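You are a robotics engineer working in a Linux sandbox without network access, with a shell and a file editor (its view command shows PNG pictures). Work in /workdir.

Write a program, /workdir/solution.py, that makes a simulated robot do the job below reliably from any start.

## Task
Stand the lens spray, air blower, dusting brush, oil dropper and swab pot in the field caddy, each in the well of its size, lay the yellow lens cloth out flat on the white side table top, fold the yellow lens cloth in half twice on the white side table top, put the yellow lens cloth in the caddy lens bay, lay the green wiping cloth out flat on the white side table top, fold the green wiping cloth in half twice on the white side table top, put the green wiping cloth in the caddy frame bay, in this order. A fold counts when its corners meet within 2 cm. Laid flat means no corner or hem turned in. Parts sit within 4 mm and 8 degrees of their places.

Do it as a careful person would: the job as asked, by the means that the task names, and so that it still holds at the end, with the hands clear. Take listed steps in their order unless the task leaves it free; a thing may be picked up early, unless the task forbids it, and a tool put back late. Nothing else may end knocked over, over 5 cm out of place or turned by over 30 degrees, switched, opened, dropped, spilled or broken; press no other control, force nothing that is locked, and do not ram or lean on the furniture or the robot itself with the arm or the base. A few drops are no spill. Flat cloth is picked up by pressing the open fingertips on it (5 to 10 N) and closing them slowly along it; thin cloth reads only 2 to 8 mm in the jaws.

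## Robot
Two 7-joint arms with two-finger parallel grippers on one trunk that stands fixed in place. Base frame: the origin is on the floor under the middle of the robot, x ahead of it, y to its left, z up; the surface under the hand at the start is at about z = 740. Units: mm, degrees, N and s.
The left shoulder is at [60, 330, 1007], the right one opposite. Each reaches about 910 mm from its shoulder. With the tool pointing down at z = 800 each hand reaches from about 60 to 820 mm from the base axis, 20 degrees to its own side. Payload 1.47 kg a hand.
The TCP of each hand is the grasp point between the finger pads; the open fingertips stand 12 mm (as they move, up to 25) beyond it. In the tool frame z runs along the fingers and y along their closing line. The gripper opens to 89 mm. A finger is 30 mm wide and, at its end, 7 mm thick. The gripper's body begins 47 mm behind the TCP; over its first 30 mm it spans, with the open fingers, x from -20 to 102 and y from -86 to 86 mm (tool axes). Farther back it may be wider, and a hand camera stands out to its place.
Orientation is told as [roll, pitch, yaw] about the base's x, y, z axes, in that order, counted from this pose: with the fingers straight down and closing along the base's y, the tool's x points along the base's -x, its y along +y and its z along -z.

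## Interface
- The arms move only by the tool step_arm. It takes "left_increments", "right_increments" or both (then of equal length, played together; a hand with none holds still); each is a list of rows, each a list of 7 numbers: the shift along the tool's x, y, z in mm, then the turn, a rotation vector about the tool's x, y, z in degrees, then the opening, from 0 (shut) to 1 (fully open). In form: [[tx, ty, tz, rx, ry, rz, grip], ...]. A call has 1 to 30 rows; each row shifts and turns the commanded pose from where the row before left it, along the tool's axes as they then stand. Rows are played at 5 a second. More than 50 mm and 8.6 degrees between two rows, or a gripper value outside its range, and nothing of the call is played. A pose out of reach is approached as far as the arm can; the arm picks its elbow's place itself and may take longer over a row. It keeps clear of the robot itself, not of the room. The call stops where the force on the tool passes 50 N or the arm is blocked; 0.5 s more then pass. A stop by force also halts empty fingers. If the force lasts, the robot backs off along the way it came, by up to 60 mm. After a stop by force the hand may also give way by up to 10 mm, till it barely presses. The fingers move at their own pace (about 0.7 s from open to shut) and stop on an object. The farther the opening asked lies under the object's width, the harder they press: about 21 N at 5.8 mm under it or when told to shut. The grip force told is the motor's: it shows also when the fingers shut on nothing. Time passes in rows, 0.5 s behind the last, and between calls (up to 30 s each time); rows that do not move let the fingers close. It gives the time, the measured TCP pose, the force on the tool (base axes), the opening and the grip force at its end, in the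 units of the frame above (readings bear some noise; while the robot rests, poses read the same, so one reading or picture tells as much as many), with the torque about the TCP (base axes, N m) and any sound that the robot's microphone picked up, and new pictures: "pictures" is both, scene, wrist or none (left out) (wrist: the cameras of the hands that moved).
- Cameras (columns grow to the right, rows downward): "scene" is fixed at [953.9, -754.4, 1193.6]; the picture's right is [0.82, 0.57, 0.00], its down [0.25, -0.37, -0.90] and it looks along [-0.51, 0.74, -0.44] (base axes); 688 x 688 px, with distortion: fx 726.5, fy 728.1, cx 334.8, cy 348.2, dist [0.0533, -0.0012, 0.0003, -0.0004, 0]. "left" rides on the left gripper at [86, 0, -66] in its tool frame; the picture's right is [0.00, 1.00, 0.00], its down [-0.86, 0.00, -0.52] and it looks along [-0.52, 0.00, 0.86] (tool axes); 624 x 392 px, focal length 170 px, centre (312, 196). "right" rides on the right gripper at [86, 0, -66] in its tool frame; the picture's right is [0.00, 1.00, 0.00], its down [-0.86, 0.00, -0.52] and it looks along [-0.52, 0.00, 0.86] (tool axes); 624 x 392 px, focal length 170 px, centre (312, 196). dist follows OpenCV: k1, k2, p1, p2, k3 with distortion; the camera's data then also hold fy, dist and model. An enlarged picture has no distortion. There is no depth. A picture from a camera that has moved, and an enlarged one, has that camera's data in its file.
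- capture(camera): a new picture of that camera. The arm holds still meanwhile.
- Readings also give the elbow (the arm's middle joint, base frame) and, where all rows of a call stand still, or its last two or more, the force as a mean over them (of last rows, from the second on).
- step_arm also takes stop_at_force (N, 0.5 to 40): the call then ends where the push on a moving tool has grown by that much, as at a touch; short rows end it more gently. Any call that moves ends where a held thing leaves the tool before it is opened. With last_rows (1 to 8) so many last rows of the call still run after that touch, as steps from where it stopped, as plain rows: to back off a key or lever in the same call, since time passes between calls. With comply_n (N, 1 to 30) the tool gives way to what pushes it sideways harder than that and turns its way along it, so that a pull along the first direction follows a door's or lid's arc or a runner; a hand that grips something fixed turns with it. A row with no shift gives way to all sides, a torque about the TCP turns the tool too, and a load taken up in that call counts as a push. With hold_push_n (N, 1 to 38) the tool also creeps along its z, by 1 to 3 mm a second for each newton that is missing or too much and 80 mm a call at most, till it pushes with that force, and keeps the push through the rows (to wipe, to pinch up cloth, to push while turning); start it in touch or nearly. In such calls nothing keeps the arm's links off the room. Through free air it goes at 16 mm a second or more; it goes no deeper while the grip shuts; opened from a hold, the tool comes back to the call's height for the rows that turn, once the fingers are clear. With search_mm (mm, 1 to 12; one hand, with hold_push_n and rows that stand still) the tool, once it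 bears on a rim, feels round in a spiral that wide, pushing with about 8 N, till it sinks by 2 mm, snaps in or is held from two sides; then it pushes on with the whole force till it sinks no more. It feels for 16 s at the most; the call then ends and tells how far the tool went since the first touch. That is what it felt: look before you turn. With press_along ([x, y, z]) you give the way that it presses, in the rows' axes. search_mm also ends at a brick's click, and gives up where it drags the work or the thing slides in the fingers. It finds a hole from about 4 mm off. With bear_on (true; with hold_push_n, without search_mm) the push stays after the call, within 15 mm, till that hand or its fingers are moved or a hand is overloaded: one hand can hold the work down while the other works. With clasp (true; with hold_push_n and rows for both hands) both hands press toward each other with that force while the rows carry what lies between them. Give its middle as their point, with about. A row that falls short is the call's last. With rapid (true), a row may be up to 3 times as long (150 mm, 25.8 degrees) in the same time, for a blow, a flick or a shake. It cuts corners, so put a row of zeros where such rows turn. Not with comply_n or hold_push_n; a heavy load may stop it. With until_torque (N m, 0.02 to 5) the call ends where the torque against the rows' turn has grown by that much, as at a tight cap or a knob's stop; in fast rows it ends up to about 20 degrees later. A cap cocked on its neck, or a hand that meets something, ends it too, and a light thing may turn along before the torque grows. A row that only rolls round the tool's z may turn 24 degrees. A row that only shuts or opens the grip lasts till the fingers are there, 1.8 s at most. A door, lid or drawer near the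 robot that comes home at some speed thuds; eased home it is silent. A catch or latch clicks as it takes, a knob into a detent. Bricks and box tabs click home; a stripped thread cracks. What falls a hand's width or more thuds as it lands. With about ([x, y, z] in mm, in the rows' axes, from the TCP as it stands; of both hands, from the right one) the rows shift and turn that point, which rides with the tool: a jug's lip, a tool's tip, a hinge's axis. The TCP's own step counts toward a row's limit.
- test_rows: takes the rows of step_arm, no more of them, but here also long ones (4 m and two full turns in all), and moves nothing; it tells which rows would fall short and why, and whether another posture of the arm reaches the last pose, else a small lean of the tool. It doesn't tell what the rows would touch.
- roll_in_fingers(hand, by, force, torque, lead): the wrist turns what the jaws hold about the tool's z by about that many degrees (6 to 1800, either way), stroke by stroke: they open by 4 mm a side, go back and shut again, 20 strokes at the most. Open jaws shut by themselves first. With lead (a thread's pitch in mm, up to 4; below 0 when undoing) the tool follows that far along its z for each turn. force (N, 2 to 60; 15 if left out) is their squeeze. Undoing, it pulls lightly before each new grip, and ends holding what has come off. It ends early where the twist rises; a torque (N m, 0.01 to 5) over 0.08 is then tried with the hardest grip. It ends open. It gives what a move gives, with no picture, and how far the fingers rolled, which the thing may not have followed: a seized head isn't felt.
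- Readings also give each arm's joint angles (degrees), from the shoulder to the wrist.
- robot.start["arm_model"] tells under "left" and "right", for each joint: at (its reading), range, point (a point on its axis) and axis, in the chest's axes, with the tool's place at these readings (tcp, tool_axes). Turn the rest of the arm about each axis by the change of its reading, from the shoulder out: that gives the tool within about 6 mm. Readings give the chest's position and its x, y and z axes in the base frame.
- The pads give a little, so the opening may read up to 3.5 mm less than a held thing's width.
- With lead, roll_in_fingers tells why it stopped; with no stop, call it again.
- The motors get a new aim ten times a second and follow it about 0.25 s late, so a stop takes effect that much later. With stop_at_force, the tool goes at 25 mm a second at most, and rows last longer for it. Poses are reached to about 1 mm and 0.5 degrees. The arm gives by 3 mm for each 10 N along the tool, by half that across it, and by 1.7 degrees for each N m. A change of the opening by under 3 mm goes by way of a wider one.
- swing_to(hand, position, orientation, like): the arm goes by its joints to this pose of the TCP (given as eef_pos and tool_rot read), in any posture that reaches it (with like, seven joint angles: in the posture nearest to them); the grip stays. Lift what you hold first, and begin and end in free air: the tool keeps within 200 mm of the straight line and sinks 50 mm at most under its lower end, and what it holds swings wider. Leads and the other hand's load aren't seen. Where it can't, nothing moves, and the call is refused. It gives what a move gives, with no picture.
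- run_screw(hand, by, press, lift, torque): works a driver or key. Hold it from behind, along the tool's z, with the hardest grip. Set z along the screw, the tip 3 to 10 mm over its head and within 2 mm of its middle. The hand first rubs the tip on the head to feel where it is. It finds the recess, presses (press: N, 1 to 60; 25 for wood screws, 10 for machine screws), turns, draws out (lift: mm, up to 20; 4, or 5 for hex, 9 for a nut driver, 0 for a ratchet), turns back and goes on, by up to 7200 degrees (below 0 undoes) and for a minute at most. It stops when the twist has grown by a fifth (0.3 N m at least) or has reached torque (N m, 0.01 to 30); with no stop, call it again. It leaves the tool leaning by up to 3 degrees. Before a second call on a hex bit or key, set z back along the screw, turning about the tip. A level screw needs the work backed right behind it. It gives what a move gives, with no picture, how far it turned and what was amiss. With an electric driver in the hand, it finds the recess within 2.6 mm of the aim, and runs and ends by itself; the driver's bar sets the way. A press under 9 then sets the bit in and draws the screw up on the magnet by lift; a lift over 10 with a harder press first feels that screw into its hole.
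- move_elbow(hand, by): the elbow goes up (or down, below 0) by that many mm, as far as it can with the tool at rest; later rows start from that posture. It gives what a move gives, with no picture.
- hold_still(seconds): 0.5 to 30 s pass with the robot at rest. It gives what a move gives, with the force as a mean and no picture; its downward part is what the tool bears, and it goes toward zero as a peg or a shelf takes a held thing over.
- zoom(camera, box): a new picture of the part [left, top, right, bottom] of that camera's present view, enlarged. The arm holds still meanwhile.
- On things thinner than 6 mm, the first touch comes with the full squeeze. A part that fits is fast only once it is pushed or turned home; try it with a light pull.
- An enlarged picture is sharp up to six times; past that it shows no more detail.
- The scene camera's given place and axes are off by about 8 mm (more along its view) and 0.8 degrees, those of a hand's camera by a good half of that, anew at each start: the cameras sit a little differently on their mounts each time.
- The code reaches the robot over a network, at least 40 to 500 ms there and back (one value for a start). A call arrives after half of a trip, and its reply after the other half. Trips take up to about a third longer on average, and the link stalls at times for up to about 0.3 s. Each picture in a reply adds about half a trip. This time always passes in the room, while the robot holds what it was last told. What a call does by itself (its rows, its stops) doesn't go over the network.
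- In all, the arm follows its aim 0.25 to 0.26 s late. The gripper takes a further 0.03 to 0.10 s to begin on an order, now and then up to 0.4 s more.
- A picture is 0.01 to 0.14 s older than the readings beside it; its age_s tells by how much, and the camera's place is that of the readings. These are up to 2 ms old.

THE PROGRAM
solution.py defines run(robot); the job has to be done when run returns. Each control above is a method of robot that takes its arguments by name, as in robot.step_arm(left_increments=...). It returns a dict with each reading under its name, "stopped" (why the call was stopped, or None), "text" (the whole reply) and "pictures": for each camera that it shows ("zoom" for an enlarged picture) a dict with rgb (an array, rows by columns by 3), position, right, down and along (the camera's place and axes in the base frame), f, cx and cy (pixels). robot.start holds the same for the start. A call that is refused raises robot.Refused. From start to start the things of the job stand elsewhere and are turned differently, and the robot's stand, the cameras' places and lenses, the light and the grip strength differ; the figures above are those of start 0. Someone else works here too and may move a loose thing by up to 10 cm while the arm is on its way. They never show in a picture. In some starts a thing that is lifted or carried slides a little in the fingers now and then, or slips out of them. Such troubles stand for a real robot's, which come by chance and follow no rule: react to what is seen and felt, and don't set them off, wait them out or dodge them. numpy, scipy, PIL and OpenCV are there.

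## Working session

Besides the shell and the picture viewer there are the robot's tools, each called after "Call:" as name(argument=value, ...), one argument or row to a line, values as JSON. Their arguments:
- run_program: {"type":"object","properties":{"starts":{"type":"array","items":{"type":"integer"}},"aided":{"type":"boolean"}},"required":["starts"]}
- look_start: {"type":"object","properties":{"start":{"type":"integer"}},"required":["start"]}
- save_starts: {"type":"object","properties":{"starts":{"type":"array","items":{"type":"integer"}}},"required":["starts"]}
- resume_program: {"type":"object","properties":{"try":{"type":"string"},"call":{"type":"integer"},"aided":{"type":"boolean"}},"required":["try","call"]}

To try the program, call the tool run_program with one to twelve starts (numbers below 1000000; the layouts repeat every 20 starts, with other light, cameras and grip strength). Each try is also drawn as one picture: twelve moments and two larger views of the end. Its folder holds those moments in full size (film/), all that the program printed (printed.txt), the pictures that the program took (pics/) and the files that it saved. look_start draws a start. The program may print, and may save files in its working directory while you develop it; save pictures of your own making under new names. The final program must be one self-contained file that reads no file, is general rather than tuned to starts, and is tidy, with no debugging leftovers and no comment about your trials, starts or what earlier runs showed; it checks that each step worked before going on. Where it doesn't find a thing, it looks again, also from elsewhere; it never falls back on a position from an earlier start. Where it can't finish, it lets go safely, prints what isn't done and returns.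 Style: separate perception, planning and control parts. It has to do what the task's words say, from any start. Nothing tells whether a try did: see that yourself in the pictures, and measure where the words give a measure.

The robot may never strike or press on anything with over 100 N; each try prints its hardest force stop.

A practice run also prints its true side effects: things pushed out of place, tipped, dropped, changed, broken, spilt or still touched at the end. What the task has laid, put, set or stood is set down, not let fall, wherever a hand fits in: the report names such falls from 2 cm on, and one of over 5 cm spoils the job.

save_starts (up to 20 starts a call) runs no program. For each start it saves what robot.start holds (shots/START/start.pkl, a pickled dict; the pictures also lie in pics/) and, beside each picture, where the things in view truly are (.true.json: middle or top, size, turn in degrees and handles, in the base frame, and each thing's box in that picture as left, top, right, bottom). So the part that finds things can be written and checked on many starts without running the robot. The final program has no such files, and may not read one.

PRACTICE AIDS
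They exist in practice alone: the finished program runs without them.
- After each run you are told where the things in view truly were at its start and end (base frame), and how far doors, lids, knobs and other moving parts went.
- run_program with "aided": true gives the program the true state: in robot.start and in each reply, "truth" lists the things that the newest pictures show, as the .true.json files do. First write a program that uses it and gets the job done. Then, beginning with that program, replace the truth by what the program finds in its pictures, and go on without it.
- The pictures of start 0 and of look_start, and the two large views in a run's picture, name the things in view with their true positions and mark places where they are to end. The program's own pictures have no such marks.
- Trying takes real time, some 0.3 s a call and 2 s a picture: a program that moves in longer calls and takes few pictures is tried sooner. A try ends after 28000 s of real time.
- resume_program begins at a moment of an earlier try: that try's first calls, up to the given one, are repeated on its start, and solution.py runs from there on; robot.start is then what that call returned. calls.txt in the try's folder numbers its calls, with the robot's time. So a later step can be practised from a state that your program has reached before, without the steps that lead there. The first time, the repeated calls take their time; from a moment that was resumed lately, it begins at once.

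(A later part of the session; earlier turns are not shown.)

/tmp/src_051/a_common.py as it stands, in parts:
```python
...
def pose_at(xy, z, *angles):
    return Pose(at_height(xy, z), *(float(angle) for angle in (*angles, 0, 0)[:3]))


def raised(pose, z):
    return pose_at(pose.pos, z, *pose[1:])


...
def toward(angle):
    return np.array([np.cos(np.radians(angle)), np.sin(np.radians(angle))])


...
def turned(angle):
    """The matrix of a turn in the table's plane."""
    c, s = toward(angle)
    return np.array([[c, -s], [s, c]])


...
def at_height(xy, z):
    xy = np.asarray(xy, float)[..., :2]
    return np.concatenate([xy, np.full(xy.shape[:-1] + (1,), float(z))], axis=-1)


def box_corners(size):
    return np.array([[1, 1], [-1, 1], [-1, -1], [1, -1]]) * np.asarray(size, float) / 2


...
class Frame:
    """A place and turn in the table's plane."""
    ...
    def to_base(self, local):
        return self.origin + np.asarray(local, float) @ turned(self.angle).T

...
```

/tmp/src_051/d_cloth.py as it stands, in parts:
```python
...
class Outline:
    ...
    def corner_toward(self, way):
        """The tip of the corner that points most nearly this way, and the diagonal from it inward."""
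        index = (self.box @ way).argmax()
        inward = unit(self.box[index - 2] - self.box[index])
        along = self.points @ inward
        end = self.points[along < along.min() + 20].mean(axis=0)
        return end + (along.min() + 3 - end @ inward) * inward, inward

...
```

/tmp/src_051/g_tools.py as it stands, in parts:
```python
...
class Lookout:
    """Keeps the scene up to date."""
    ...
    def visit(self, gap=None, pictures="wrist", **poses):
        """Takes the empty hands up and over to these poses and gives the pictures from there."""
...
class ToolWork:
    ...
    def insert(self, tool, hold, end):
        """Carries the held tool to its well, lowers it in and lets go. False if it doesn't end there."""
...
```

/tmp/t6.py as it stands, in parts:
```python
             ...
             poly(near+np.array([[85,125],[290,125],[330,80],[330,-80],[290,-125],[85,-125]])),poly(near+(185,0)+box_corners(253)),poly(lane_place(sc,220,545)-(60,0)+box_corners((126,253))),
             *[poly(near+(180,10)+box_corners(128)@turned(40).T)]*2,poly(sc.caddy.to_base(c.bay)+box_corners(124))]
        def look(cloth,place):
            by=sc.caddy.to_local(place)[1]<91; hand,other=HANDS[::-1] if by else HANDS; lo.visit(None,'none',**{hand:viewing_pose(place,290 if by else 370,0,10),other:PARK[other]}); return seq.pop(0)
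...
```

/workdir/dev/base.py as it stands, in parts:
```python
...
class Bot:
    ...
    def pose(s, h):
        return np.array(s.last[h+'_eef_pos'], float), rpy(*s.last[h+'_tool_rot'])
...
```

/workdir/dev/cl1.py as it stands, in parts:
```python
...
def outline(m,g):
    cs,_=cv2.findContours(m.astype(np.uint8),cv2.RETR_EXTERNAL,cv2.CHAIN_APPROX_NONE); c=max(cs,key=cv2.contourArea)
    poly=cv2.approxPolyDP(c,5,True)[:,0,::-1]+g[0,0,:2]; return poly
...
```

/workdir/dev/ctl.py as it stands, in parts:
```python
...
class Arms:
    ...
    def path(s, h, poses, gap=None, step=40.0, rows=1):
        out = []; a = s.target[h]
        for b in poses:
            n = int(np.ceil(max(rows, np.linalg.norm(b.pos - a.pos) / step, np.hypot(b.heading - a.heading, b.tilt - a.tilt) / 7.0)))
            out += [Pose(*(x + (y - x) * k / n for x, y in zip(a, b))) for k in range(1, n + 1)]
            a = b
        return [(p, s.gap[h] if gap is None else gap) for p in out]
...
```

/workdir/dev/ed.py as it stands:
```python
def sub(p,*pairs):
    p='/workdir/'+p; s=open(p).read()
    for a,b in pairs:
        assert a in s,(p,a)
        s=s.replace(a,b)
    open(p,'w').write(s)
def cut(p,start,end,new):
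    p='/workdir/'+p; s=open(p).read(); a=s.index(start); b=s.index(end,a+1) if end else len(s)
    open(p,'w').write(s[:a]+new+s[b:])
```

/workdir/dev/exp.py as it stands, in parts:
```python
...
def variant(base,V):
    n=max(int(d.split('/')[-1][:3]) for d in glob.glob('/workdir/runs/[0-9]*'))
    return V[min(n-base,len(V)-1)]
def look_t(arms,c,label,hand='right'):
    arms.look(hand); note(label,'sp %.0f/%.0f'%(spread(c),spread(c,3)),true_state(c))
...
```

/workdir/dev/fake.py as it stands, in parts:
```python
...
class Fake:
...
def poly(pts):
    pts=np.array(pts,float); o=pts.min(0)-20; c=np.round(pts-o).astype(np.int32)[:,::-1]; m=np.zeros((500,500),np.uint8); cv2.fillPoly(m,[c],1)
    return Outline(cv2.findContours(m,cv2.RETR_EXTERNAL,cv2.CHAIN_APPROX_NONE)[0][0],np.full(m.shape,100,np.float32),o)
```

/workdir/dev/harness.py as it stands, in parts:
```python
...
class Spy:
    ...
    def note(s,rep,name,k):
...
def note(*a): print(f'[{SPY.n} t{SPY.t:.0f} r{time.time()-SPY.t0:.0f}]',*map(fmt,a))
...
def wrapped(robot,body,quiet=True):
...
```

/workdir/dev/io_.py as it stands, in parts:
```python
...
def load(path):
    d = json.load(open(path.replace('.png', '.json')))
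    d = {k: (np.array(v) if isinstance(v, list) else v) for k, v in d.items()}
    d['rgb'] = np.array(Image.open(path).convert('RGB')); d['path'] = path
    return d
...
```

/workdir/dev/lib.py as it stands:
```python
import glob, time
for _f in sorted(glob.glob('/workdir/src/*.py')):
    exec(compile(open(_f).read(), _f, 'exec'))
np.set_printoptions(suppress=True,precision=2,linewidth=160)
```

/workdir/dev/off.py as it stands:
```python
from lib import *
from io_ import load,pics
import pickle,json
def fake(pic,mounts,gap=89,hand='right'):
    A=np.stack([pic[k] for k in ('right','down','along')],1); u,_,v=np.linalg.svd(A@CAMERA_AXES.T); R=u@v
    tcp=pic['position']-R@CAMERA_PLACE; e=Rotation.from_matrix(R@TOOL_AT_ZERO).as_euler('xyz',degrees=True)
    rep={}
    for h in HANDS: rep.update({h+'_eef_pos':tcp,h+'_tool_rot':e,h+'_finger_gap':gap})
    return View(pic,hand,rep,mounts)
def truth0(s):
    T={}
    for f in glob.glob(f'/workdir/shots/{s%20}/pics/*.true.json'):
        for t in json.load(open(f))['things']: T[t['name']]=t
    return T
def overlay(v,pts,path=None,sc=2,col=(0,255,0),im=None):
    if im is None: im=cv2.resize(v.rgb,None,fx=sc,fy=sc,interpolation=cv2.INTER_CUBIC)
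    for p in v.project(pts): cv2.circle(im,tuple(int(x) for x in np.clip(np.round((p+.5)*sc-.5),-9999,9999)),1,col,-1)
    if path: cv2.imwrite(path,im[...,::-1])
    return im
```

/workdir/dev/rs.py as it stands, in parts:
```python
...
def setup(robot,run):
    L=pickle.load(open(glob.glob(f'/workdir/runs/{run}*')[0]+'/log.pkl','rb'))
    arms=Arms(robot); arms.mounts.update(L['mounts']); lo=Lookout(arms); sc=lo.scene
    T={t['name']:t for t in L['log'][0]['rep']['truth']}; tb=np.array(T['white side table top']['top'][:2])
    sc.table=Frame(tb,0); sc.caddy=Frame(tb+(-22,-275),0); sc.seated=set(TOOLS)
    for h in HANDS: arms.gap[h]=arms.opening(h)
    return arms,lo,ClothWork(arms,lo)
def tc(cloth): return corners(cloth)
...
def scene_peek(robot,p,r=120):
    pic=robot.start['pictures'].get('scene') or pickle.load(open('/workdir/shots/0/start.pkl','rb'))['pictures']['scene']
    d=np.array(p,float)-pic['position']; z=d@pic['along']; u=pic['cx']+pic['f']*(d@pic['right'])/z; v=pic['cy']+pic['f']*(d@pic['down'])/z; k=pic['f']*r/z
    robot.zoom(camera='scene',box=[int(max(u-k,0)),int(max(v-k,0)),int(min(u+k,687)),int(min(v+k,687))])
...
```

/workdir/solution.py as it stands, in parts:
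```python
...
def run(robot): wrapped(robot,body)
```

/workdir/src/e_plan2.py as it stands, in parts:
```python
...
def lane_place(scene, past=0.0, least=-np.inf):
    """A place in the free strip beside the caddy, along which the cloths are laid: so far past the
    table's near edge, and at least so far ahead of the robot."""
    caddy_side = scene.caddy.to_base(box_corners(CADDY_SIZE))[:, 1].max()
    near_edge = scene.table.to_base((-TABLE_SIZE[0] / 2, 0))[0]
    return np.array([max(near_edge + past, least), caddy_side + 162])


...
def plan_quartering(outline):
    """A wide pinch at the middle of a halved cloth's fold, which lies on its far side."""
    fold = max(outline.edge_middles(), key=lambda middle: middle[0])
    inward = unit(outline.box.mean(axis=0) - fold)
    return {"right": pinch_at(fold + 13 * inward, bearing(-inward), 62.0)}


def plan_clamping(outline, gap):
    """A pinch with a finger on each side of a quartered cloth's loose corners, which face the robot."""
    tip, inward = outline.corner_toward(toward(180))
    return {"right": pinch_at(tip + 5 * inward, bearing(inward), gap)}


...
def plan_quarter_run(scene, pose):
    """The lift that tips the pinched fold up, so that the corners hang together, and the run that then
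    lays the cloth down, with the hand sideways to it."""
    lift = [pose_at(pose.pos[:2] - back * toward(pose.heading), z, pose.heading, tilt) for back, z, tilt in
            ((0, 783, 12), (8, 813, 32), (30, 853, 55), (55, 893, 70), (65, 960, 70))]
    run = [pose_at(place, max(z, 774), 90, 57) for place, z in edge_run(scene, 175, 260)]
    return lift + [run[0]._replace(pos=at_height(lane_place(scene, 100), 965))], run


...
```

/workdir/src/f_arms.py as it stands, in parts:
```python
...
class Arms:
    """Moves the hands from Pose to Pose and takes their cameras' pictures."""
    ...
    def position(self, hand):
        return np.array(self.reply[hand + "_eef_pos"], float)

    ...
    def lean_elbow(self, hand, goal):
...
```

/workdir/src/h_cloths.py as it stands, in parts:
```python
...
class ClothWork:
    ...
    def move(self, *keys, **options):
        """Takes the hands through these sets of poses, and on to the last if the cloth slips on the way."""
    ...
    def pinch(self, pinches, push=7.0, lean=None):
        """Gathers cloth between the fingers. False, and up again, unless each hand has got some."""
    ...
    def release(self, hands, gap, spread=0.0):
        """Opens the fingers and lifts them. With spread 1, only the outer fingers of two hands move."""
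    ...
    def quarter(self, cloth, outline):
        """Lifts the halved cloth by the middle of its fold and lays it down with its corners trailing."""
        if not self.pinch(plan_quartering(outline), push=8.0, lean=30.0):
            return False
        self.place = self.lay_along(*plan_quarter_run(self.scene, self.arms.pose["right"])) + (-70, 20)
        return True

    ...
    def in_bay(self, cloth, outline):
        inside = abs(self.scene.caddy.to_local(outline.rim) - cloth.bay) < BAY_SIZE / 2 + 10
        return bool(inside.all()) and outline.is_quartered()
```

```bash
cd /workdir; python3 /tmp/t6.py 5 | sed -n 60,110p | cut -c1-170; cat src/e_plan.py | sed -n 1,140p
```

```text
47 R [345. -14. 770.] [ 29.  14.  18. 138.  -9.  29.  54.]  L [345. 210. 770.] 205.0
47   release [(1.5, array([345., 210., 770.])), (1.5, array([345., -14., 770.]))]
48 R [345. -30. 770.] [ 28.  12.  18. 141.  -8.  28.  52.]  L [345. 226. 770.] 208.0
49 R [345. -30. 820.] [ 26.   4.  20. 140.  -2.  37.  48.]  L [345. 226. 820.] 193.0
50 R [ 360. -300. 1000.] [ 14. -49.  -6. 155.  -8.  59.  13.]  L [ 382.   76. 1030.] 172.0
50 SEEN yellow 64516 [253. 253.] [0. 0. 0. 0.]  0
51 R [ 360. -300. 1000.] [ 14. -49.  -6. 155.  -8.  59.  13.]  L [ 382.   76. 1030.] 235.0
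52 R [460. -37. 900.] [ 43.   9.  -7. 117.   1.  54. -55.]  L [460. 189. 900.] 176.0
53 R [460. -37. 771.] [ 42.  23.  -6. 123.   4.  35. -57.]  L [460. 189. 771.] 148.0
54 R [460. -37. 771.] [ 42.  23.  -6. 123.   4.  35. -57.]  L [460. 189. 771.] 148.0
55 R [460. -37. 771.] [ 42.  23.  -6. 123.   4.  35. -57.]  L [460. 189. 771.] 148.0
55   pinched [(1.5, array([460.  , 188.5 , 771.42])), (1.5, array([460.  , -36.5 , 771.42]))]
56 R [460. -37. 771.] [ 42.  23.  -6. 123.   4.  35. -57.]  L [460. 189. 771.] 171.0
57 R [268. -37. 930.] [ 52. -19.   2. 142.   1.  56. -36.]  L [268. 189. 930.] 213.0
58 R [268. -37. 930.] [ 52. -19.   2. 142.   1.  56. -36.]  L [268. 189. 930.] 289.0
59 R [240. -37. 930.] [ 54. -22.   5. 145.   2.  57. -33.]  L [240. 189. 930.] 304.0
60 R [240. -37. 930.] [ 54. -22.   5. 145.   2.  57. -33.]  L [240. 189. 930.] 257.0
61 R [545. -36. 770.] [ 35.  34.  -4. 105.   3.  42. -61.]  L [545. 188. 770.] 144.0
61   release [(1.5, array([545. , 188.5, 770. ])), (1.5, array([545. , -36.5, 770. ]))]
62 R [545. -36. 770.] [ 35.  34.  -4. 105.   3.  42. -61.]  L [545. 188. 770.] 144.0
63 R [545. -36. 820.] [ 35.  28.  -5. 104.   3.  48. -61.]  L [545. 188. 820.] 157.0
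64 R [545. -36. 820.] [ 35.  28.  -5. 104.   3.  48. -61.]  L [545. 188. 820.] 121.0
65 R [ 360. -300. 1000.] [ 13. -49.  -5. 155.  -7.  59.  12.]  L [ 412.   76. 1030.] 213.0
65 SEEN yellow 32258 [126. 253.] [0. 0. 0. 0.]  0
65 STEP halve True True
66 R [ 360. -300. 1000.] [ 13. -49.  -5. 155.  -7.  59.  12.]  L [ 300.  340. 1230.] 246.0
67 R [535.  76. 900.] [30. 34. 15. 81. -9. 65. 46.]  L [ 300.  340. 1230.] 246.0
67   lean right 8.55424586042409 30.0 28.858922026185322 False
68 R [535.  76. 900.] [ 10.  42.  45.  80. -30.  70.  57.]  L [ 300.  340. 1230.] 246.0
69 R [535.  76. 767.] [ 12.  52.  39.  86. -37.  56.  61.]  L [ 300.  340. 1230.] 246.0
70 R [535.  76. 767.] [ 12.  52.  39.  86. -37.  56.  61.]  L [ 300.  340. 1230.] 246.0
71 R [535.  76. 767.] [ 12.  52.  39.  86. -37.  56.  61.]  L [ 300.  340. 1230.] 246.0
71   pinched [(1.5, array([535.  ,  76.  , 767.41]))]
72 R [384.  76. 965.] [  37.   -6.    7.  139. -261.   32.  239.]  L [ 300.  340. 1230.] 246.0
73 R [375.  76. 965.] [  36.   -5.    5.  138. -272.   40.  242.]  L [ 300.  340. 1230.] 246.0
74 R [535.  76. 774.] [  27.   40.    1.  106. -268.   47.  221.]  L [ 300.  340. 1230.] 246.0
74   release [(1.5, array([535.,  76., 774.]))]
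75 R [535.  76. 774.] [  27.   40.    1.  106. -268.   47.  221.]  L [ 300.  340. 1230.] 246.0
76 R [535.  76. 824.] [  28.   33.    1.  109. -272.   47.  227.]  L [ 300.  340. 1230.] 246.0
77 R [ 360. -300. 1000.] [ -13.  -51.   16.  155. -345.   61.  353.]  L [ 392.   96. 1030.] 213.0
77   untwist [ -13.23  -50.87   16.21  154.5  -345.29   60.68  353.22]
78 R [ 360. -300. 1000.] [  6. -49.   1. 155.  -1.  59.   7.]  L [ 392.   96. 1030.] 213.0
78 SEEN yellow 16525 [128.53 128.53] [0. 0. 0. 0.]  0
78 STEP quarter True True
78   tip Pose(pos=array([372.81,  93.15, 762.43]), heading=-5.079621487122234, tilt=0.0, roll=0.0) [0. 0. 0.]
79 R [ 360. -300. 1000.] [  6. -49.   1. 155.  -1.  59.   7.]  L [ 300.  340. 1230.] 246.0
80 R [373.  93. 900.] [ 19.  18.  37. 110. -13.  56.  68.]  L [ 300.  340. 1230.] 246.0
81 R [373.  93. 762.] [ 25.  32.  30. 114. -25.  39.  76.]  L [ 300.  340. 1230.] 246.0
82 R [373.  93. 762.] [ 25.  32.  30. 114. -25.  39.  76.]  L [ 300.  340. 1230.] 246.0
83 R [373.  93. 762.] [ 25.  32.  30. 114. -25.  39.  76.]  L [ 300.  340. 1230.] 246.0
83   release [(24.0, array([372.81,  93.15, 762.43]))]
# ======================================================================================
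# Planning: reach, clearance and the tools' ways
# ======================================================================================

HOLD_TILTS, HOVER_Z = (30.0, 20.0), 935.0

# An obstacle that stands on the table: a rectangle, grown by a radius, up to a height.
Block = namedtuple("Block", "frame half radius top")

# How a hand holds a tool: its pose, the width between the jaws, and their gap when they are open.
Hold = namedtuple("Hold", "hand pose width gap")


class Scene:
    """What is believed of the table, the caddy, the tools and the cloths that lie about."""

    def __init__(self):
        self.table = self.caddy = None
        self.loose, self.seated, self.heaps = {}, set(), {}

    def seat(self, tool):
        """The tool's stance in its well."""
        return standing(self.caddy.to_base(tool.well), TABLE_Z + CADDY_FLOOR)

    def stance(self, tool):
        return self.seat(tool) if tool in self.seated else self.loose.get(tool)

    def blocks(self, *without):
        """All that a hand has to keep clear of. Beyond the table's sides are a bench and a wall."""
        def block(frame, middle, half, radius, top):
            return Block(Frame(frame.to_base(middle), frame.angle), np.array(half), radius, top)

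        beside = TABLE_SIZE[1] / 2 + 500
        blocks = [block(self.table, (0, -beside), (900, 500), 0, TABLE_Z + 50),
                  block(self.table, (0, -beside - 50), (900, 500), 0, TABLE_Z + 90),
                  block(self.table, (0, beside - 12), (900, 500), 0, TABLE_Z + 2000)]
        half, top = CADDY_SIZE / 2 - 1.5, TABLE_Z + CADDY_WALL
        blocks += [block(self.caddy, (0, y), (half[0], 0), 1.5, top) for y in (-half[1], half[1])]
        blocks += [block(self.caddy, (x, 0), (0, half[1]), 1.5, top)
                   for x in (half[0], -half[0], *(c.bay[0] + BAY_SIZE[0] / 2 + 1.5 for c in CLOTHS))]
        for tool in TOOLS:
            blocks.append(block(self.caddy, tool.well, (0, 0), tool.well_radius + 3,
                                TABLE_Z + CADDY_RIM))
            stance = self.stance(tool)
            if tool not in without and stance is not None:
                for height in np.linspace(tool_height(tool), 5, 10):
                    middle, radius = stance.foot + height * stance.axis, tool_radius(tool, height)
                    blocks.append(Block(Frame(middle[:2], 0), np.zeros(2), radius,
                                        middle[2] + radius * length(stance.axis[:2])))
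        return blocks


def free_spots(scene, *without):
    """Spots on the table, and how far each one is from the caddy and whatever else is about."""
    spots = table_grid(scene.table, TABLE_Z)[12:-12:6, 12:-12:6].reshape(-1, 3)
    blocks = [Block(scene.caddy, CADDY_SIZE / 2, 0, 0), *scene.blocks(*without), *scene.heaps.values()]
    return spots, np.min([level_gap(block, spots) for block in blocks], axis=0)


def reach_margin(hand, pose):
    """How much farther (mm) the arm could stretch in this pose; below 0 it falls short."""
    fingers = tool_axes(*pose[1:])[:, 2]
    wrist = pose.pos - 247.0 * fingers - SHOULDER[hand]
    along = wrist @ fingers
    stretch = np.hypot(along, length(wrist - along * fingers) - 76.0)
    twist = 155.0 - abs(pose.heading - bearing(wrist))
    least = 195.0 if hand == "left" else 160.0
    return float(min(640.0 - stretch, stretch - least, 4 * twist, length(wrist[:2]) - 170.0))


def arm_line(hand, pose):
    """The elbow, the wrist, the top of the hand and the TCP, with the elbow at its usual lean."""
    fingers, lean = tool_axes(*pose[1:])[:, 2], toward(35.0 if hand == "left" else 0.0)
    wrist = top = pose.pos - 247.0 * fingers
    for _ in range(3):
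        way, span = unit(wrist - SHOULDER[hand]), min(length(wrist - SHOULDER[hand]), 645.0)
        along, right = (span ** 2 + 298.0 ** 2 - 351.0 ** 2) / (2 * span), unit(np.cross(way, UP))
        elbow = (SHOULDER[hand] + along * way
                 + np.sqrt(298.0 ** 2 - along ** 2) * (lean @ [np.cross(right, way), right]))
        wrist = top + 76.0 * unit(np.cross(fingers, np.cross(elbow - top, fingers)))
    return np.array([elbow, wrist, top, pose.pos])


def arms_apart(poses):
    """Whether the two arms keep clear of each other. The elbows' places are less sure than the hands'."""
    left, right = (np.column_stack([arm_line(hand, poses[hand]), radii])
                   for hand, radii in (("left", (110, 62, 58, 63)), ("right", (80, 62, 58, 63))))
    left, right = (np.linspace(line[:-1], line[1:], 12).reshape(-1, 4) for line in (left, right))
    return bool((length(left[:, None, :3] - right[:, :3]) > left[:, None, 3] + right[:, 3]).all())


def easy_heading(hand, xy, heading, period=360.0):
    """The lap of this heading that twists the wrist least."""
    ahead = bearing(np.asarray(xy)[:2] - SHOULDER[hand][:2])
    return ahead + (heading - ahead + period / 2) % period - period / 2


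class ArmModel:
    """An arm's joints. Its lean is the angle by which the elbow is swung from straight up to the right."""

    def __init__(self, start, hand):
        self.joints, self.chest = start["arm_model"][hand], np.array(start["chest position"], float)

    def links(self, angles):
        """A point on each joint's axis, the axes, the TCP and the tool's axes."""
        joints, points, axes = self.joints, np.zeros((7, 3)), np.zeros((7, 3))
        turn, shift = np.eye(3), self.chest
        for i, change in enumerate(np.radians(np.subtract(angles, joints["at"]))):
            points[i], axes[i] = turn @ joints["point"][i] + shift, turn @ joints["axis"][i]
            step = cv2.Rodrigues(change * axes[i])[0]
            turn, shift = step @ turn, step @ (shift - points[i]) + points[i]
        return points, axes, turn @ joints["tcp"] + shift, turn @ np.transpose(joints["tool_axes"])

    def lean(self, angles):
        points = self.links(angles)[0]
        right, elbow = unit(np.cross(points[4] - points[0], UP)), points[3] - points[0]
        return bearing([elbow @ np.cross(right, unit(points[4] - points[0])), elbow @ right])

    def step_to(self, angles, pos, axes):
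        """The least change of the joints toward a pose, and the change that leaves the hand at rest."""
        points, spins, tcp, tool = self.links(angles)
        slopes = np.hstack([np.cross(spins, tcp - points) / 1000, spins]).T
        miss = np.r_[(pos - tcp) / 1000, Rotation.from_matrix(axes @ tool.T).as_rotvec()]
        step = slopes.T @ np.linalg.solve(slopes @ slopes.T + 1e-5 * np.eye(6), miss)
        return np.degrees(step), np.linalg.svd(slopes)[2][-1]

    def leans_along(self, angles, poses):
        """The lean now and at each pose, for an arm that moves its joints as little as it can."""
        leans = [self.lean(angles)]
        for pose in poses:
            for share in (0.5, 1.0):
                angles = angles + share * self.step_to(angles, pose.pos, tool_axes(*pose[1:]))[0]
            leans.append(self.lean(angles))
        return np.array(leans)

    def with_lean(self, angles, goal):
        """The joint angles that leave the hand where it is and bring the lean nearest to the goal."""
        low, high = np.transpose(self.joints["range"])
        hand = self.links(angles)[2:]
        for _ in range(200):
```

```bash
cd /workdir; grep -n -A12 "def plan_quarter_run" /tmp/src_051/e_plan2.py; grep -n -A8 "def lane_place" /tmp/src_051/e_plan2.py; grep -n -A8 "def quarter" /tmp/src_051/h_cloths.py; cat dev/lab.py; ls runs | tail -20; cat solution.py
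```

```text
146:def plan_quarter_run(scene, pose):
147-    """The lift that tips the pinched fold up, so that the corners hang together, and the run that then
148-    lays the cloth across the lane. It touches down at a flat angle, or a corner would tuck under."""
149-    lift = [pose_at(pose.pos[:2] - back * toward(pose.heading), z, pose.heading, tilt) for back, z, tilt in
150-            ((0, 783, 12), (8, 813, 32), (30, 853, 55), (55, 893, 70), (65, 940, 70))]
151-    end = pose_at(lane_place(scene, 100, 485) - (0, 105), 0, 0, 57)
152-    run = run_to(end, -90, ((260, 940), (260, 922), (160, 897), (25, 788), (0, 774)))
153-    return lift + run[:2], run[2:]
154-
155-
156-def plan_bay_run(scene, cloth, pose):
157-    """The lift by the loose corners, and the run that lays the cloth along the diagonal of its bay."""
158-    way = scene.caddy.angle - 47
18:def lane_place(scene, past=0.0, least=310.0):
19-    """A place in the free strip beside the caddy, along which the cloths are laid: so far past its
20-    near end, and at least so far ahead of the robot."""
21-    near_edge = scene.table.origin[0] - TABLE_SIZE[0] / 2
22-    caddy_side = scene.caddy.to_base(box_corners(CADDY_SIZE))[:, 1].max()
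23-    return np.array([max(near_edge + 30 + past, least), caddy_side + 162])
24-
25-
26-def within_reach(hand, pose, tilts=(0, 10, 20, 30, 40)):
186:    def quarter(self, cloth, outline):
187-        """Lifts the halved cloth by the middle of its fold and lays it down with its corners trailing."""
188-        if not self.pinch(plan_quartering(outline), push=8.0, lean=30.0):
189-            return False
190-        self.place = self.lay_along(*plan_quarter_run(self.scene, self.arms.pose["right"])) + (20, 50)
191-        return True
192-
193-    def even_corners(self, cloth, outline):
194-        """Nudges the quartered cloth's loose corners together from both sides."""
from exp import *
def perp(o,a,b,side=16,hem=8,gap=32.):
    left,right=sorted((np.array(a[:2],float),np.array(b[:2],float)),key=lambda p:-p[1]); u=unit(right-left); n=turned(90)@u; n*=np.sign((o.middle-left)@n); h=bearing(-u)
    return {"left":pinch_at(left+side*u+(hem+gap/2+3.5)*n,h,gap,n),"right":pinch_at(right-side*u+(hem+gap/2+3.5)*n,h,gap,n)}
def para(o,a,b,side=9,hem=9,gap=32.):
    left,right=sorted((np.array(a[:2],float),np.array(b[:2],float)),key=lambda p:-p[1]); u=unit(right-left); n=turned(90)@u; n*=np.sign((o.middle-left)@n); h=bearing(-u)-90
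    return {"left":pinch_at(left+hem*n+(side+gap/2+3.5)*u,h,gap,u),"right":pinch_at(right+hem*n-(side+gap/2+3.5)*u,h,gap,-u)}
def hang2(w,outline,peeks=True,stations=None,flip=False,slack=6,step=44.):
    arms, poses = w.arms, w.held(HANDS)
    left, right = (poses[hand].pos[:2] for hand in HANDS)
    middle, turn = (left + right) / 2, wrap(90 - bearing(left - right))
    away=((turned(turn) @ (outline.middle - middle))[0] < 0)!=flip
    (start, high), *run = plan_lane_run(w.scene, away)
    if stations: end=run[-1][0]; way=unit(end-start); run=[(end-b*way,z) for b,z in stations]; start=run[0][0]
    w.move(carried(poses, (middle + outline.middle) / 2, 880, 0.2 * turn, tilted=1.0),
              carried(poses, middle + 0.7 * (start - middle), high - 20, 0.7 * turn, tilted=0.6),
              carried(poses, start, high, turn), rest=2)
    taut = carried(poses, start, high, turn, max(240, length(left - right)))
    arms.follow({hand: [pose] for hand, pose in taut.items()}, step=3, stop_at_force=2.0)
    span = length((arms.position("left") - arms.position("right"))[:2]) - slack
    note('  span', length(left - right), span, turn, start, [arms.opening(hand) for hand in HANDS])
    note('  hangs', hang_state(arms))
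    K=[carried(poses, place + (0, max(span / 2 - 100, 0)), z, turn, span) for place, z in run]
    if peeks:
        scene_peek(arms.robot,np.r_[start,900],200)
        for k in K[:-1]: w.move(k,step=step); scene_peek(arms.robot,np.r_[(k['left'].pos+k['right'].pos)[:2]/2,860],200)
        w.move(K[-1],step=step)
    else: w.move(*K,step=step)
    w.release(HANDS, CORNER_GAP)
    w.place = run[-1][0] + 110 * unit(start - run[-1][0])
def carried2(poses,middle,z,turn=0.,span=None,tilted=0.):
    c=np.mean([p.pos[:2] for p in poses.values()],axis=0); out={}
    for h,p in poses.items():
        arm=turned(turn)@(p.pos[:2]-c); g=pose_at(middle+(arm if span is None else unit(arm)*span/2),z,p.heading+turn,tilted*p.tilt)
        out[h]=within_reach(h,g,(0,10,-10,20,-20,30,-30,40))
    return out
def edge_lay(w,outline,peeks=True,slack=6,step=44.,st=((-35,1030),(-35,900),(20,860),(180,795),(300,770)),spread=1.):
    arms, poses = w.arms, w.held(HANDS)
    left, right = (poses[hand].pos[:2] for hand in HANDS)
    middle, turn = (left + right) / 2, wrap(90 - bearing(left - right))
    xe=w.scene.table.origin[0]-285; y=lane_place(w.scene)[1]; start=np.array([max(xe+100,380),y]); high=1040
    w.move(carried2(poses, (middle + outline.middle) / 2, 880, 0.2 * turn, tilted=1.0),
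              carried2(poses, middle + 0.7 * (start - middle), high - 20, 0.7 * turn, tilted=0.6),
              carried2(poses, start, high, turn), rest=2)
    taut = carried2(poses, start, high, turn, max(240, length(left - right)))
    arms.follow({hand: [pose] for hand, pose in taut.items()}, step=3, stop_at_force=2.0)
    span = length((arms.position("left") - arms.position("right"))[:2]) - slack
    note('  span', length(left - right), span, turn, start, [arms.opening(hand) for hand in HANDS])
    K=[carried2(poses,np.array([xe+d,y+max(span/2-90,0)]),z,turn,span) for d,z in st]
    note([[p.tilt for p in k.values()] for k in K])
    if peeks:
        for k in K[:-1]: w.move(k,step=step); note([arms.position(h) for h in HANDS]); scene_peek(arms.robot,np.r_[(k['left'].pos+k['right'].pos)[:2]/2,800],220)
        w.move(K[-1],step=step)
    else: w.move(*K,step=step)
    w.release(HANDS, CORNER_GAP,spread)
    w.place = np.array([xe+st[-1][0]-110,y])
048_start135
048_start138
049_start124
050_start124
051_start140
051_start141
051_start142
051_start143
051_start144
051_start145
051_start146
051_start147
051_start148
051_start149
051_start150
051_start151
052_start149
053_start149
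054_start149
055_start150
import sys; sys.path.insert(0,'/workdir/dev')
from lab import *
def body(robot):
    run,peeks=variant(54,[('051_start149',True),('051_start150',True)])
    arms,lo,w=setup(robot,run); c=CLOTHS[0]; w.place=tc(c).mean(0)[:2]; o=w.look(c)
    P=para(o,o.box[np.argsort(o.box[:,0])[0]],o.box[np.argsort(o.box[:,0])[1]])
    if w.pinch(P): edge_lay(w,o,peeks)
    o=w.look(c)
def run(robot): wrapped(robot,body)
```

```bash
cd /workdir; python3 -c "
import pickle
s=pickle.load(open('shots/0/start.pkl','rb')); print(s['arm_model']['right']['range'])"; cat dev/rs.py; grep -n "STEP\|SEEN" runs/051_start145/printed.txt | cut -c1-200 | head -30
```

```text
[[-175.0, 175.0], [-116.0, 118.0], [-175.0, 175.0], [-3.0, 181.0], [-175.0, 175.0], [-95.0, 178.0], [-175.0, 175.0]]
from harness import *
import harness, glob
def setup(robot,run):
    L=pickle.load(open(glob.glob(f'/workdir/runs/{run}*')[0]+'/log.pkl','rb'))
    arms=Arms(robot); arms.mounts.update(L['mounts']); lo=Lookout(arms); sc=lo.scene
    T={t['name']:t for t in L['log'][0]['rep']['truth']}; tb=np.array(T['white side table top']['top'][:2])
    sc.table=Frame(tb,0); sc.caddy=Frame(tb+(-22,-275),0); sc.seated=set(TOOLS)
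    for h in HANDS: arms.gap[h]=arms.opening(h)
    return arms,lo,ClothWork(arms,lo)
def tc(cloth): return corners(cloth)
def spread(cloth,dim=2):
    C=tc(cloth)[:,:dim]; return max(length(a-b) for a in C for b in C)
def peek(arms,hand,p,r=90):
    p=np.array(p,float); p=np.r_[p,760][:3]
    return arms.look(hand,[p+(a,b,c) for a in(-r,r) for b in(-r,r) for c in(-r/2,r/2)])
def scene_peek(robot,p,r=120):
    pic=robot.start['pictures'].get('scene') or pickle.load(open('/workdir/shots/0/start.pkl','rb'))['pictures']['scene']
    d=np.array(p,float)-pic['position']; z=d@pic['along']; u=pic['cx']+pic['f']*(d@pic['right'])/z; v=pic['cy']+pic['f']*(d@pic['down'])/z; k=pic['f']*r/z
    robot.zoom(camera='scene',box=[int(max(u-k,0)),int(max(v-k,0)),int(min(u+k,687)),int(min(v+k,687))])
def bull(w,hand,tip,inward,inner=26,gap=44,push=6,both=False,head=None):
    """outer finger on the table beyond tip; inner finger on the cloth"""
    P=tip+inward*(inner-gap/2); H=easy_heading(hand,P,bearing(inward)+90,180) if head is None else head
    return w.pinch({hand:Pinch(pose_at(P,PINCH_Z,H),gap,np.zeros(2) if both else inward)},push=push)
def sweep(w,hand,edge,inward,inner=26,gap=44,push=6,roll=0.,tilt=0.,head=None,anchor=1.):
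    """outer finger beyond the edge, lower by roll"""
    H=easy_heading(hand,edge,bearing(inward)+90,180) if head is None else head
    sgn=np.sign(toward(H-90)@-inward)   # +y finger is the outer one
    P=edge+inward*(inner-gap/2)-inward*22*np.sin(np.radians(roll))-toward(H)*22*np.sin(np.radians(tilt))
    return w.pinch({hand:Pinch(pose_at(P,PINCH_Z,H,tilt,sgn*roll),gap,anchor*inward)},push=push)
45:[84 t159 r156] SEEN yellow 16469 [110.6,217.0] [32.5,24.0,0.0,15.2] open 0.27 top 782.0 [[340,347,741],[391,320,741],[497,216,741],[355,314,760]] 
49:[96 t183 r207] SEEN yellow 26345 [164.7,238.9] [1.4,28.5,14.8,5.8] open 0.42 top 775.0 [[370,118,744],[513,139,741],[495,-43,741],[514,14,742]] 
57:[110 t212 r267] SEEN yellow 49359 [248.2,256.0] [76.6,0.0,4.2,0.0] open 0.77 top 761.0 [[324,234,743],[558,148,741],[470,-85,748],[390,35,741]] 
64:[125 t243 r320] SEEN yellow 59698 [249.3,252.7] [0.0,4.0,4.4,2.0] open 0.93 top 758.0 [[660,196,742],[651,-35,741],[401,-44,745],[420,196,758]] 
69:[138 t277 r387] SEEN yellow 31372 [127.4,255.0] [0.0,1.1,2.1,2.7] open 0.48 top 758.0 [[430,207,741],[426,-44,741],[421,-48,747],[432,190,758]] PAIRS 24
70:[138 t277 r387] STEP halve True True
74:[152 t312 r454] SEEN yellow 15763 [128.7,130.1] [9.6,3.5,7.6,9.8] open 0.25 top 768.0 [[503,105,741],[489,99,741],[517,58,741],[489,98,757]] SP 50/51
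75:[152 t312 r454] STEP quarter True True
77:[160 t339 r492] SEEN yellow 15598 [128.7,129.4] [7.8,3.5,6.3,9.4] open 0.25 top 767.0 [[499,103,741],[492,100,741],[518,57,741],[487,96,755]] SP 50/52
78:[160 t339 r492] STEP even_corners True True
82:[172 t380 r599] SEEN yellow 14358 [124.3,143.3] [8.7,1.7,18.5,8.4] open 0.21 top 784.0 [[458,-226,755],[441,-224,745],[417,-202,745],[456,-214,753]] SP 48/49
83:[172 t380 r599] STEP put_in_bay True False
87:[184 t409 r667] SEEN yellow 26319 [131.0,241.4] [6.6,7.4,27.3,18.3] open 0.41 top 767.0 [[497,40,741],[406,155,743],[437,165,754],[586,44,741]] 
91:[202 t443 r753] SEEN yellow 28427 [134.0,252.1] [18.0,5.9,22.1,14.4] open 0.44 top 762.0 [[427,122,746],[541,6,741],[498,-81,755],[444,145,762]] 
95:[217 t476 r840] SEEN yellow 20782 [113.1,269.4] [19.0,12.0,0.0,27.9] open 0.34 top 788.0 [[359,78,741],[472,111,747],[600,-12,741],[482,107,742]] 
99:[235 t513 r923] SEEN yellow 27363 [158.9,246.8] [0.0,20.9,21.4,37.6] open 0.43 top 772.0 [[598,-2,744],[448,73,741],[397,164,741],[516,84,741]] 
103:[245 t535 r971] SEEN yellow 25373 [118.9,303.0] [7.0,27.1,13.6,39.0] open 0.4 top 780.0 [[404,194,755],[556,112,741],[578,-39,769],[421,120,765]] 
107:[256 t559 r1022] SEEN yellow 30516 [158.7,275.6] [31.0,13.6,9.3,43.9] open 0.48 top 765.0 [[551,22,764],[418,67,741],[394,178,741],[535,168,752]] 
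114:[273 t591 r1093] SEEN yellow 46723 [236.4,237.2] [2.5,1.9,20.6,12.8] open 0.72 top 763.0 [[629,22,750],[484,-61,741],[462,161,750],[653,178,749]] 
121:[286 t618 r1148] SEEN yellow 55570 [246.5,246.9] [11.1,2.5,4.6,4.5] open 0.86 top 759.0 [[568,-51,741],[339,-43,747],[336,191,748],[555,190,749]] 
```

```bash
cd /workdir; python3 - <<'E'
import sys; sys.path.insert(0,'dev')
from ed import *
sub('src/e_plan2.py',("""    return lift + [run[0]._replace(pos=at_height(lane_place(scene, 100), 965))], run
""","""    over = lane_place(scene, 60, 400)
    return lift + [pose_at(over, 1070, 15, 52), pose_at(over, 1070, 90, 52)], run
"""))
E
python3 /tmp/t6.py; python3 /tmp/t6.py 5 | sed -n 86,98p | cut -c1-170
```

```text
0 [610.  98.] lean -37 calls 177 max elbow y 256 j6 -27 0 [] []
1 [660.  98.] lean -26 calls 178 max elbow y 244 j6 -17 0 [] []
4 [560. 198.] lean -20 calls 212 max elbow y 258 j6 2 0 [] []
5 [560.  98.] lean -46 calls 207 max elbow y 304 j6 -36 0 [] []
6 [560. 148.] lean -52 calls 214 max elbow y 268 j6 -36 0 [] []
8 [510.  99.] lean -57 calls 213 max elbow y 343 j6 -47 0 [] []
10 [510. 148.] lean -61 calls 216 max elbow y 385 j6 -45 4 [(76, 'right', array([190., 126., 852.]), array([ 176.,  -47., -108.,  160.,    6.,  -45.,  -55.]))] [(182, 'right', array([210., 126., 830.]), array([ 175.,  -52., -113.,  158.,    2.,  -45.,  -59.]))]
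14 [610. 148.] lean -42 calls 182 max elbow y 244 j6 -28 0 [] []
18 [610.  99.] lean -37 calls 176 max elbow y 255 j6 -27 0 [] []
67 R [535.  76. 900.] [30. 34. 15. 81. -9. 65. 46.]  L [ 300.  340. 1230.] 246.0
67   lean right 8.55424586042409 30.0 28.858922026185322 False
68 R [535.  76. 900.] [ 10.  42.  45.  80. -30.  70.  57.]  L [ 300.  340. 1230.] 246.0
69 R [535.  76. 767.] [ 12.  52.  39.  86. -37.  56.  61.]  L [ 300.  340. 1230.] 246.0
70 R [535.  76. 767.] [ 12.  52.  39.  86. -37.  56.  61.]  L [ 300.  340. 1230.] 246.0
71 R [535.  76. 767.] [ 12.  52.  39.  86. -37.  56.  61.]  L [ 300.  340. 1230.] 246.0
71   pinched [(1.5, array([535.  ,  76.  , 767.41]))]
72 R [ 400.   76. 1070.] [112. -34. -63. 138. -16.  12. -20.]  L [ 300.  340. 1230.] 246.0
73 R [ 400.   76. 1070.] [123. -47. -72. 132. -17.  25. -36.]  L [ 300.  340. 1230.] 246.0
74 R [533.  76. 774.] [ 150.  -79. -116.  113.  -31.   10.  -63.]  L [ 300.  340. 1230.] 246.0
75 R [535.  76. 774.] [ 150.  -79. -116.  112.  -31.   10.  -63.]  L [ 300.  340. 1230.] 246.0
75   release [(1.5, array([535.,  76., 774.]))]
76 R [535.  76. 774.] [ 150.  -79. -116.  112.  -31.   10.  -63.]  L [ 300.  340. 1230.] 246.0
```

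```bash
cd /workdir; grep -n -A14 "def halve" /tmp/src_051/h_cloths.py; grep -n -B1 -A14 "def plan_halving_run\|def plan_lane_run" /tmp/src_051/e_plan2.py; sed -n '/^def plan_quarter_run/,/^def plan_bay_run/p' src/e_plan2.py
```

```text
170:    def halve(self, cloth, outline):
171-        """Lifts the cloth by its middle line, so that its halves hang together, and lays it down."""
172-        if not self.pinch(plan_halving(outline)):
173-            return False
174-        poses, end = self.held(HANDS), lane_place(self.scene, 190, 545)
175-        left, right = (poses[hand].pos[:2] for hand in HANDS)
176-        middle, turn = (left + right) / 2, wrap(90 - bearing(left - right))
177-        self.move(carried(poses, middle, 850), carried(poses, (middle + end - (250, 0)) / 2, 905, turn / 2),
178-                  carried(poses, end - (250, 0), 905, turn), step=30, rest=2)
179-        note('  hangs', hang_state(self.arms))
180-        self.move(*(carried(poses, end - (before, 0), z, turn) for before, z in
181-                    ((250, 890), (150, 862), (40, 785), (0, LAID_Z - 2))), step=30)
182-        self.release(HANDS, 20.0)
183-        self.place = end - (60, 0)
184-        return True
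109-
110:def plan_lane_run(scene, away):
111-    """The places and heights of the middle between two hands as they lay a cloth along the lane, away
112-    from the robot or toward it. The run begins nearly level, so that the hem is drawn out behind."""
113-    x, y = lane_place(scene, 0, 345)
114-    start, end = (max(x - 100, 255), max(x + 245, 640)) if away else (700, x)
115-    way = np.sign(end - start)
116-    stations = ((start, 1040), (start, 995), (end - 265 * way, 965), (end - 40 * way, 785), (end, LAID_Z - 2))
117-    return [(np.array([along, y]), z) for along, z in stations]
118-
119-
120-def plan_halving(outline):
121-    """Pinches at the middles of a flat cloth's left and right edges."""
122-    middles = outline.edge_middles()
123-    left, right = middles[middles[:, 1].argmax()], middles[middles[:, 1].argmin()]
124-    inward, heading = 14.0 * unit(right - left), bearing(left - right)
def plan_quarter_run(scene, pose):
    """The lift that tips the pinched fold up, so that the corners hang together, and the run that then
    lays the cloth down, with the hand sideways to it."""
    lift = [pose_at(pose.pos[:2] - back * toward(pose.heading), z, pose.heading, tilt) for back, z, tilt in
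            ((0, 783, 12), (8, 813, 32), (30, 853, 55), (55, 893, 70), (65, 960, 70))]
    run = [pose_at(place, max(z, 774), 90, 57) for place, z in edge_run(scene, 175, 260)]
    over = lane_place(scene, 60, 400)
    return lift + [pose_at(over, 1070, 15, 52), pose_at(over, 1070, 90, 52)], run


def plan_bay_run(scene, cloth, pose):
```

```bash
cd /workdir; cat > /tmp/t7.py <<'E'
import sys; sys.path.insert(0,'/workdir/dev')
from fake import *
lib.note=lambda *a:None
for mid in (15,25,35):
 for lean in (30,15):
  for n in (1,4,5,10):
    R=Fake(n); T=truth0(n); arms=Arms(R); lo=Lookout(arms); sc=lo.scene; tb=np.array(T['white side table top']['top'][:2]); sc.table=Frame(tb,0); sc.caddy=Frame(tb+(-22,-275),0); sc.seated=set(TOOLS)
    lo.visit(None,'none',right=pose_at((440,-110),980,0)); lo.visit(None,'none',right=PARK['right'])
    p=pose_at(lane_place(sc,220,545)-(13,0),767,0); arms.go('right',raised(p,900)); arms.lean_elbow('right',lean); arms.go('right',p)
    lift,run=plan_quarter_run(sc,p); over=lane_place(sc,60,400); out=[]; R.j6=99
    for k in lift[:5]+[pose_at(over,990,15,mid),pose_at(over,990,80,mid),pose_at(over,990,90,57)]+run:
        arms.go('right',k,step=10); q=R.q['right']; out.append('%d/%d/%d'%(R.M['right'].lean(q),q[4],q[5]))
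    print(mid,lean,n,' '.join(out[4:]),'j6',round(R.j6),len(R.warn))
E
python3 /tmp/t7.py
```

```text
15 30 1 3/-101/54 2/-13/52 2/7/52 0/79/44 -4/92/39 3/110/36 7/106/37 8/89/40 6/74/47 j6 34 0
15 30 4 2/-90/61 7/-20/60 12/-6/53 20/67/16 13/115/7 -26/133/46 -34/134/58 -42/127/68 -49/125/74 j6 7 0
15 30 5 4/-98/59 0/-12/52 0/9/50 0/81/42 -8/102/31 0/129/35 3/124/38 4/106/40 3/89/44 j6 31 0
15 30 10 4/-94/61 4/-16/55 4/3/51 0/83/36 -16/115/27 3/146/27 12/140/28 18/117/25 20/89/27 j6 25 0
15 15 1 -6/-96/45 -2/-8/52 -1/13/52 0/79/44 2/89/33 -1/111/41 -5/109/48 -10/100/55 -17/93/62 j6 23 0
15 15 4 -13/-79/49 -3/-8/57 0/7/53 1/83/31 -1/111/19 4/137/26 6/130/30 6/110/32 3/91/38 j6 19 0
15 15 5 -2/-94/53 0/-11/52 0/11/51 2/80/39 4/101/19 0/129/34 -3/124/44 -8/110/51 -15/101/59 j6 19 0
15 15 10 -9/-86/49 -3/-7/54 -2/11/52 0/84/37 -1/118/14 0/145/29 0/137/36 -1/118/41 -5/103/47 j6 15 0
25 30 1 3/-101/54 0/-23/41 0/21/41 0/79/44 -2/91/38 2/111/38 3/107/40 3/92/44 0/79/51 j6 33 0
25 30 4 2/-90/61 5/-30/50 8/5/38 13/74/22 -12/111/28 16/144/18 22/135/18 31/104/13 27/72/22 j6 13 5
25 30 5 4/-98/59 0/-22/42 0/22/40 0/81/41 -4/102/27 0/129/35 1/124/40 0/107/44 -2/93/49 j6 27 0
25 30 10 4/-94/61 2/-26/46 1/16/38 0/83/36 -12/115/23 2/146/28 9/139/31 12/117/30 14/93/31 j6 24 0
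25 15 1 -6/-96/45 0/-21/41 0/23/42 0/79/44 4/88/32 -3/111/42 -9/110/51 -15/102/59 -23/98/66 j6 23 0
25 15 4 -13/-79/49 -3/-19/47 0/17/40 1/83/32 -1/111/18 3/137/26 4/130/31 4/111/34 1/93/40 j6 19 0
25 15 5 -2/-94/53 0/-24/42 1/19/39 3/79/38 9/101/14 0/129/34 -6/124/46 -14/112/56 -23/105/65 j6 14 0
25 15 10 -9/-86/49 -2/-20/44 -1/21/39 0/84/37 0/119/13 0/145/29 -1/137/37 -4/119/43 -9/105/50 j6 14 0
35 30 1 3/-101/54 0/-38/33 0/39/33 0/79/44 0/90/35 0/111/40 -1/108/44 -4/96/50 -9/87/57 j6 16 0
35 30 4 2/-90/61 3/-43/43 6/21/25 11/75/23 -9/111/26 16/143/18 21/135/19 29/105/14 26/73/23 j6 14 2
35 30 5 4/-98/59 -1/-38/34 1/36/30 2/80/39 3/101/19 0/129/34 -2/124/43 -7/110/50 -14/100/58 j6 16 0
35 30 10 4/-94/61 1/-41/38 0/35/28 0/83/36 -8/116/20 1/145/29 5/138/33 7/117/34 7/97/37 j6 17 0
35 15 1 -6/-96/45 0/-39/33 0/38/33 0/79/44 8/86/27 -7/112/46 -17/113/58 -26/108/67 -35/106/73 j6 16 0
35 15 4 -13/-79/49 -3/-34/39 0/32/28 1/84/32 -1/111/18 3/137/26 4/130/31 3/111/34 0/94/41 j6 18 0
35 15 5 -2/-94/53 1/-42/35 9/22/26 36/39/12 39/47/-14 66/24/-38 68/19/-30 61/19/-11 55/16/8 j6 -39 0
35 15 10 -9/-86/49 -1/-38/37 0/37/29 0/84/37 3/121/11 0/144/30 -3/137/39 -8/120/46 -15/108/55 j6 11 0
```

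```bash
cd /workdir; python3 - <<'E'
import sys; sys.path.insert(0,'dev')
from ed import *
cut('src/e_plan2.py','def plan_quarter_run','def plan_bay_run','''def plan_quarter_run(scene, pose):
    """The lift that tips the pinched fold up, so that the corners hang together, and the run that draws
    them out of the frame bay, over the caddy's side, which keeps the lowest one from tucking under."""
    lift = [pose_at(pose.pos[:2] - back * toward(pose.heading), z, pose.heading, tilt) for back, z, tilt in
            ((0, 783, 12), (8, 813, 32), (30, 853, 55), (55, 893, 70), (65, 985, 70))]
    run = [pose_at(scene.caddy.to_base((-5, CADDY_SIZE[1] / 2 + past)), z, scene.caddy.angle, 57) for past, z in
           ((-55, 985), (-50, 938), (10, 935), (80, 905), (150, 825), (180, 790), (250, 774))]
    return lift + run[:2], run[2:]


''')
sub('src/h_cloths.py',("+ (-70, 20)","+ (20, -70)"))
sub('src/e_plan2.py',("""which face the robot.\"\"\"
    tip, inward = outline.corner_toward(toward(180))""","""which face the caddy.\"\"\"
    tip, inward = outline.corner_toward(toward(-90))"""))
E
cat > solution.py <<'E'
import sys; sys.path.insert(0,'/workdir/dev')
from exp import *
def body(robot):
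    run,peeks=variant(56,[('051_start145',True),('051_start148',False),('051_start151',False),('051_start150',False),('051_start140',False)])
    arms,lo,w=setup(robot,run); c=[c for c in CLOTHS if abs(SPYT(c)-.47)<.06][0]; w.place=tc(c).mean(0)[:2]; o=w.look(c)
    if peeks:
        if w.pinch(plan_quartering(o),push=8.,lean=30.):
            lift,run=plan_quarter_run(w.scene,arms.pose['right']); w.move(*({'right':p} for p in lift),rest=3); look_t(arms,c,'hang'); scene_peek(robot,arms.position('right')-(0,0,110),130)
            for p in run: w.move({'right':p},step=32); scene_peek(robot,np.r_[run[1].pos[:2],820],150)
            w.release(['right'],18.); w.place=run[-1].pos[:2]+(20,-70)
    else: w.quarter(c,o)
    o=w.look(c)
    for st in (w.even_corners,w.put_in_bay): st(c,o); o=w.look(c)
    note('inbay',w.in_bay(c,o))
def SPYT(c): return harness.SPY.T.get(c.name,{}).get('lies_open',0)
def run(robot): wrapped(robot,body)
E
python3 - <<'E'
s=open('/tmp/t6.py').read()
s=s.replace("poly(near+(180,10)+box_corners(128)@turned(40).T)","poly(sc.caddy.to_base((15,91+160))+box_corners(128)@turned(40).T)")
open('/tmp/t6.py','w').write(s)
E
python3 /tmp/t6.py; for s in 145:138 148:181 151:124 150:182 140:185; do grep "^\[${s#*:} " runs/051_start${s%:*}/printed.txt | head -1 | cut -c1-200; done
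```

```text
0 [610.  98.] lean -180 calls 177 max elbow y 255 j6 18 132 [(80, 'right', array([605., 101., 993.]), array([ 38.,  67.,   4.,   9.,  -4., 104., -46.]))] [(175, 'right', array([ 536., -177.,  950.]), array([ 34., 109.,  16., -76., -28., 133.,   6.]))]
1 [660.  98.] lean -180 calls 181 max elbow y 244 j6 15 74 [(81, 'right', array([654.,  82., 917.]), array([ 33.,  54.,   4.,  45.,  -3.,  81., -49.]))] [(173, 'right', array([ 637.,   40., 1000.]), array([ 31.,  53.,   5.,  33.,  -4.,  94., -65.]))]
4 [560. 198.] lean -179 calls 209 max elbow y 259 j6 31 73 [(98, 'right', array([554., 182., 917.]), array([ 45.,  66.,   3.,  23.,  -3.,  91., -38.]))] [(201, 'right', array([ 546.,  172., 1000.]), array([ 48.,  54., -12.,  31.,  11.,  94., -48.]))]
5 [560.  98.] lean -25 calls 205 max elbow y 304 j6 20 0 [] []
6 [560. 148.] lean -18 calls 206 max elbow y 269 j6 26 2 [(95, 'right', array([555., 151., 993.]), array([ 44.,  57.,   1.,  27.,  -1.,  96., -40.]))] [(198, 'right', array([555., 151., 996.]), array([ 42.,  55.,   8.,  31.,  -7.,  95., -39.]))]
8 [510.  99.] lean -37 calls 201 max elbow y 343 j6 22 0 [] []
10 [510. 148.] lean -37 calls 199 max elbow y 385 j6 23 0 [] []
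14 [610. 148.] lean -178 calls 180 max elbow y 244 j6 23 8 [(82, 'right', array([604., 132., 917.]), array([ 38.,  58.,   8.,  38.,  -7.,  84., -42.]))] [(172, 'right', array([ 596.,  122., 1000.]), array([ 41.,  45.,  -2.,  48.,   1.,  87., -52.]))]
18 [610.  99.] lean -15 calls 175 max elbow y 255 j6 18 2 [(80, 'right', array([605., 102., 993.]), array([ 35.,  37.,   5.,  64.,  -3.,  79., -44.]))] [(167, 'right', array([605., 102., 996.]), array([ 37.,  51.,   5.,  37.,  -4.,  92., -45.]))]
[138 t277 r387] SEEN yellow 31372 [127.4,255.0] [0.0,1.1,2.1,2.7] open 0.48 top 758.0 [[430,207,741],[426,-44,741],[421,-48,747],[432,190,758]] PAIRS 24
[181 t349 r626] SEEN yellow 31296 [127.4,254.3] [6.2,0.0,0.0,6.9] open 0.5 top 751.0 [[432,201,741],[426,-44,746],[427,-50,741],[436,201,741]] PAIRS 8
[124 t264 r338] SEEN yellow 31303 [127.4,256.1] [4.0,1.8,2.9,2.8] open 0.49 top 755.0 [[426,206,744],[428,199,741],[425,-51,741],[427,-39,742]] PAIRS 12
[182 t369 r602] SEEN yellow 31289 [127.7,253.3] [8.3,2.1,2.1,8.8] open 0.48 top 757.0 [[433,247,748],[432,5,741],[426,7,741],[428,243,748]] PAIRS 6
[185 t372 r612] SEEN yellow 31578 [128.0,255.0] [3.2,0.0,0.0,5.9] open 0.51 top 753.0 [[429,202,744],[428,-45,741],[425,-45,741],[433,200,751]] PAIRS 8
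```

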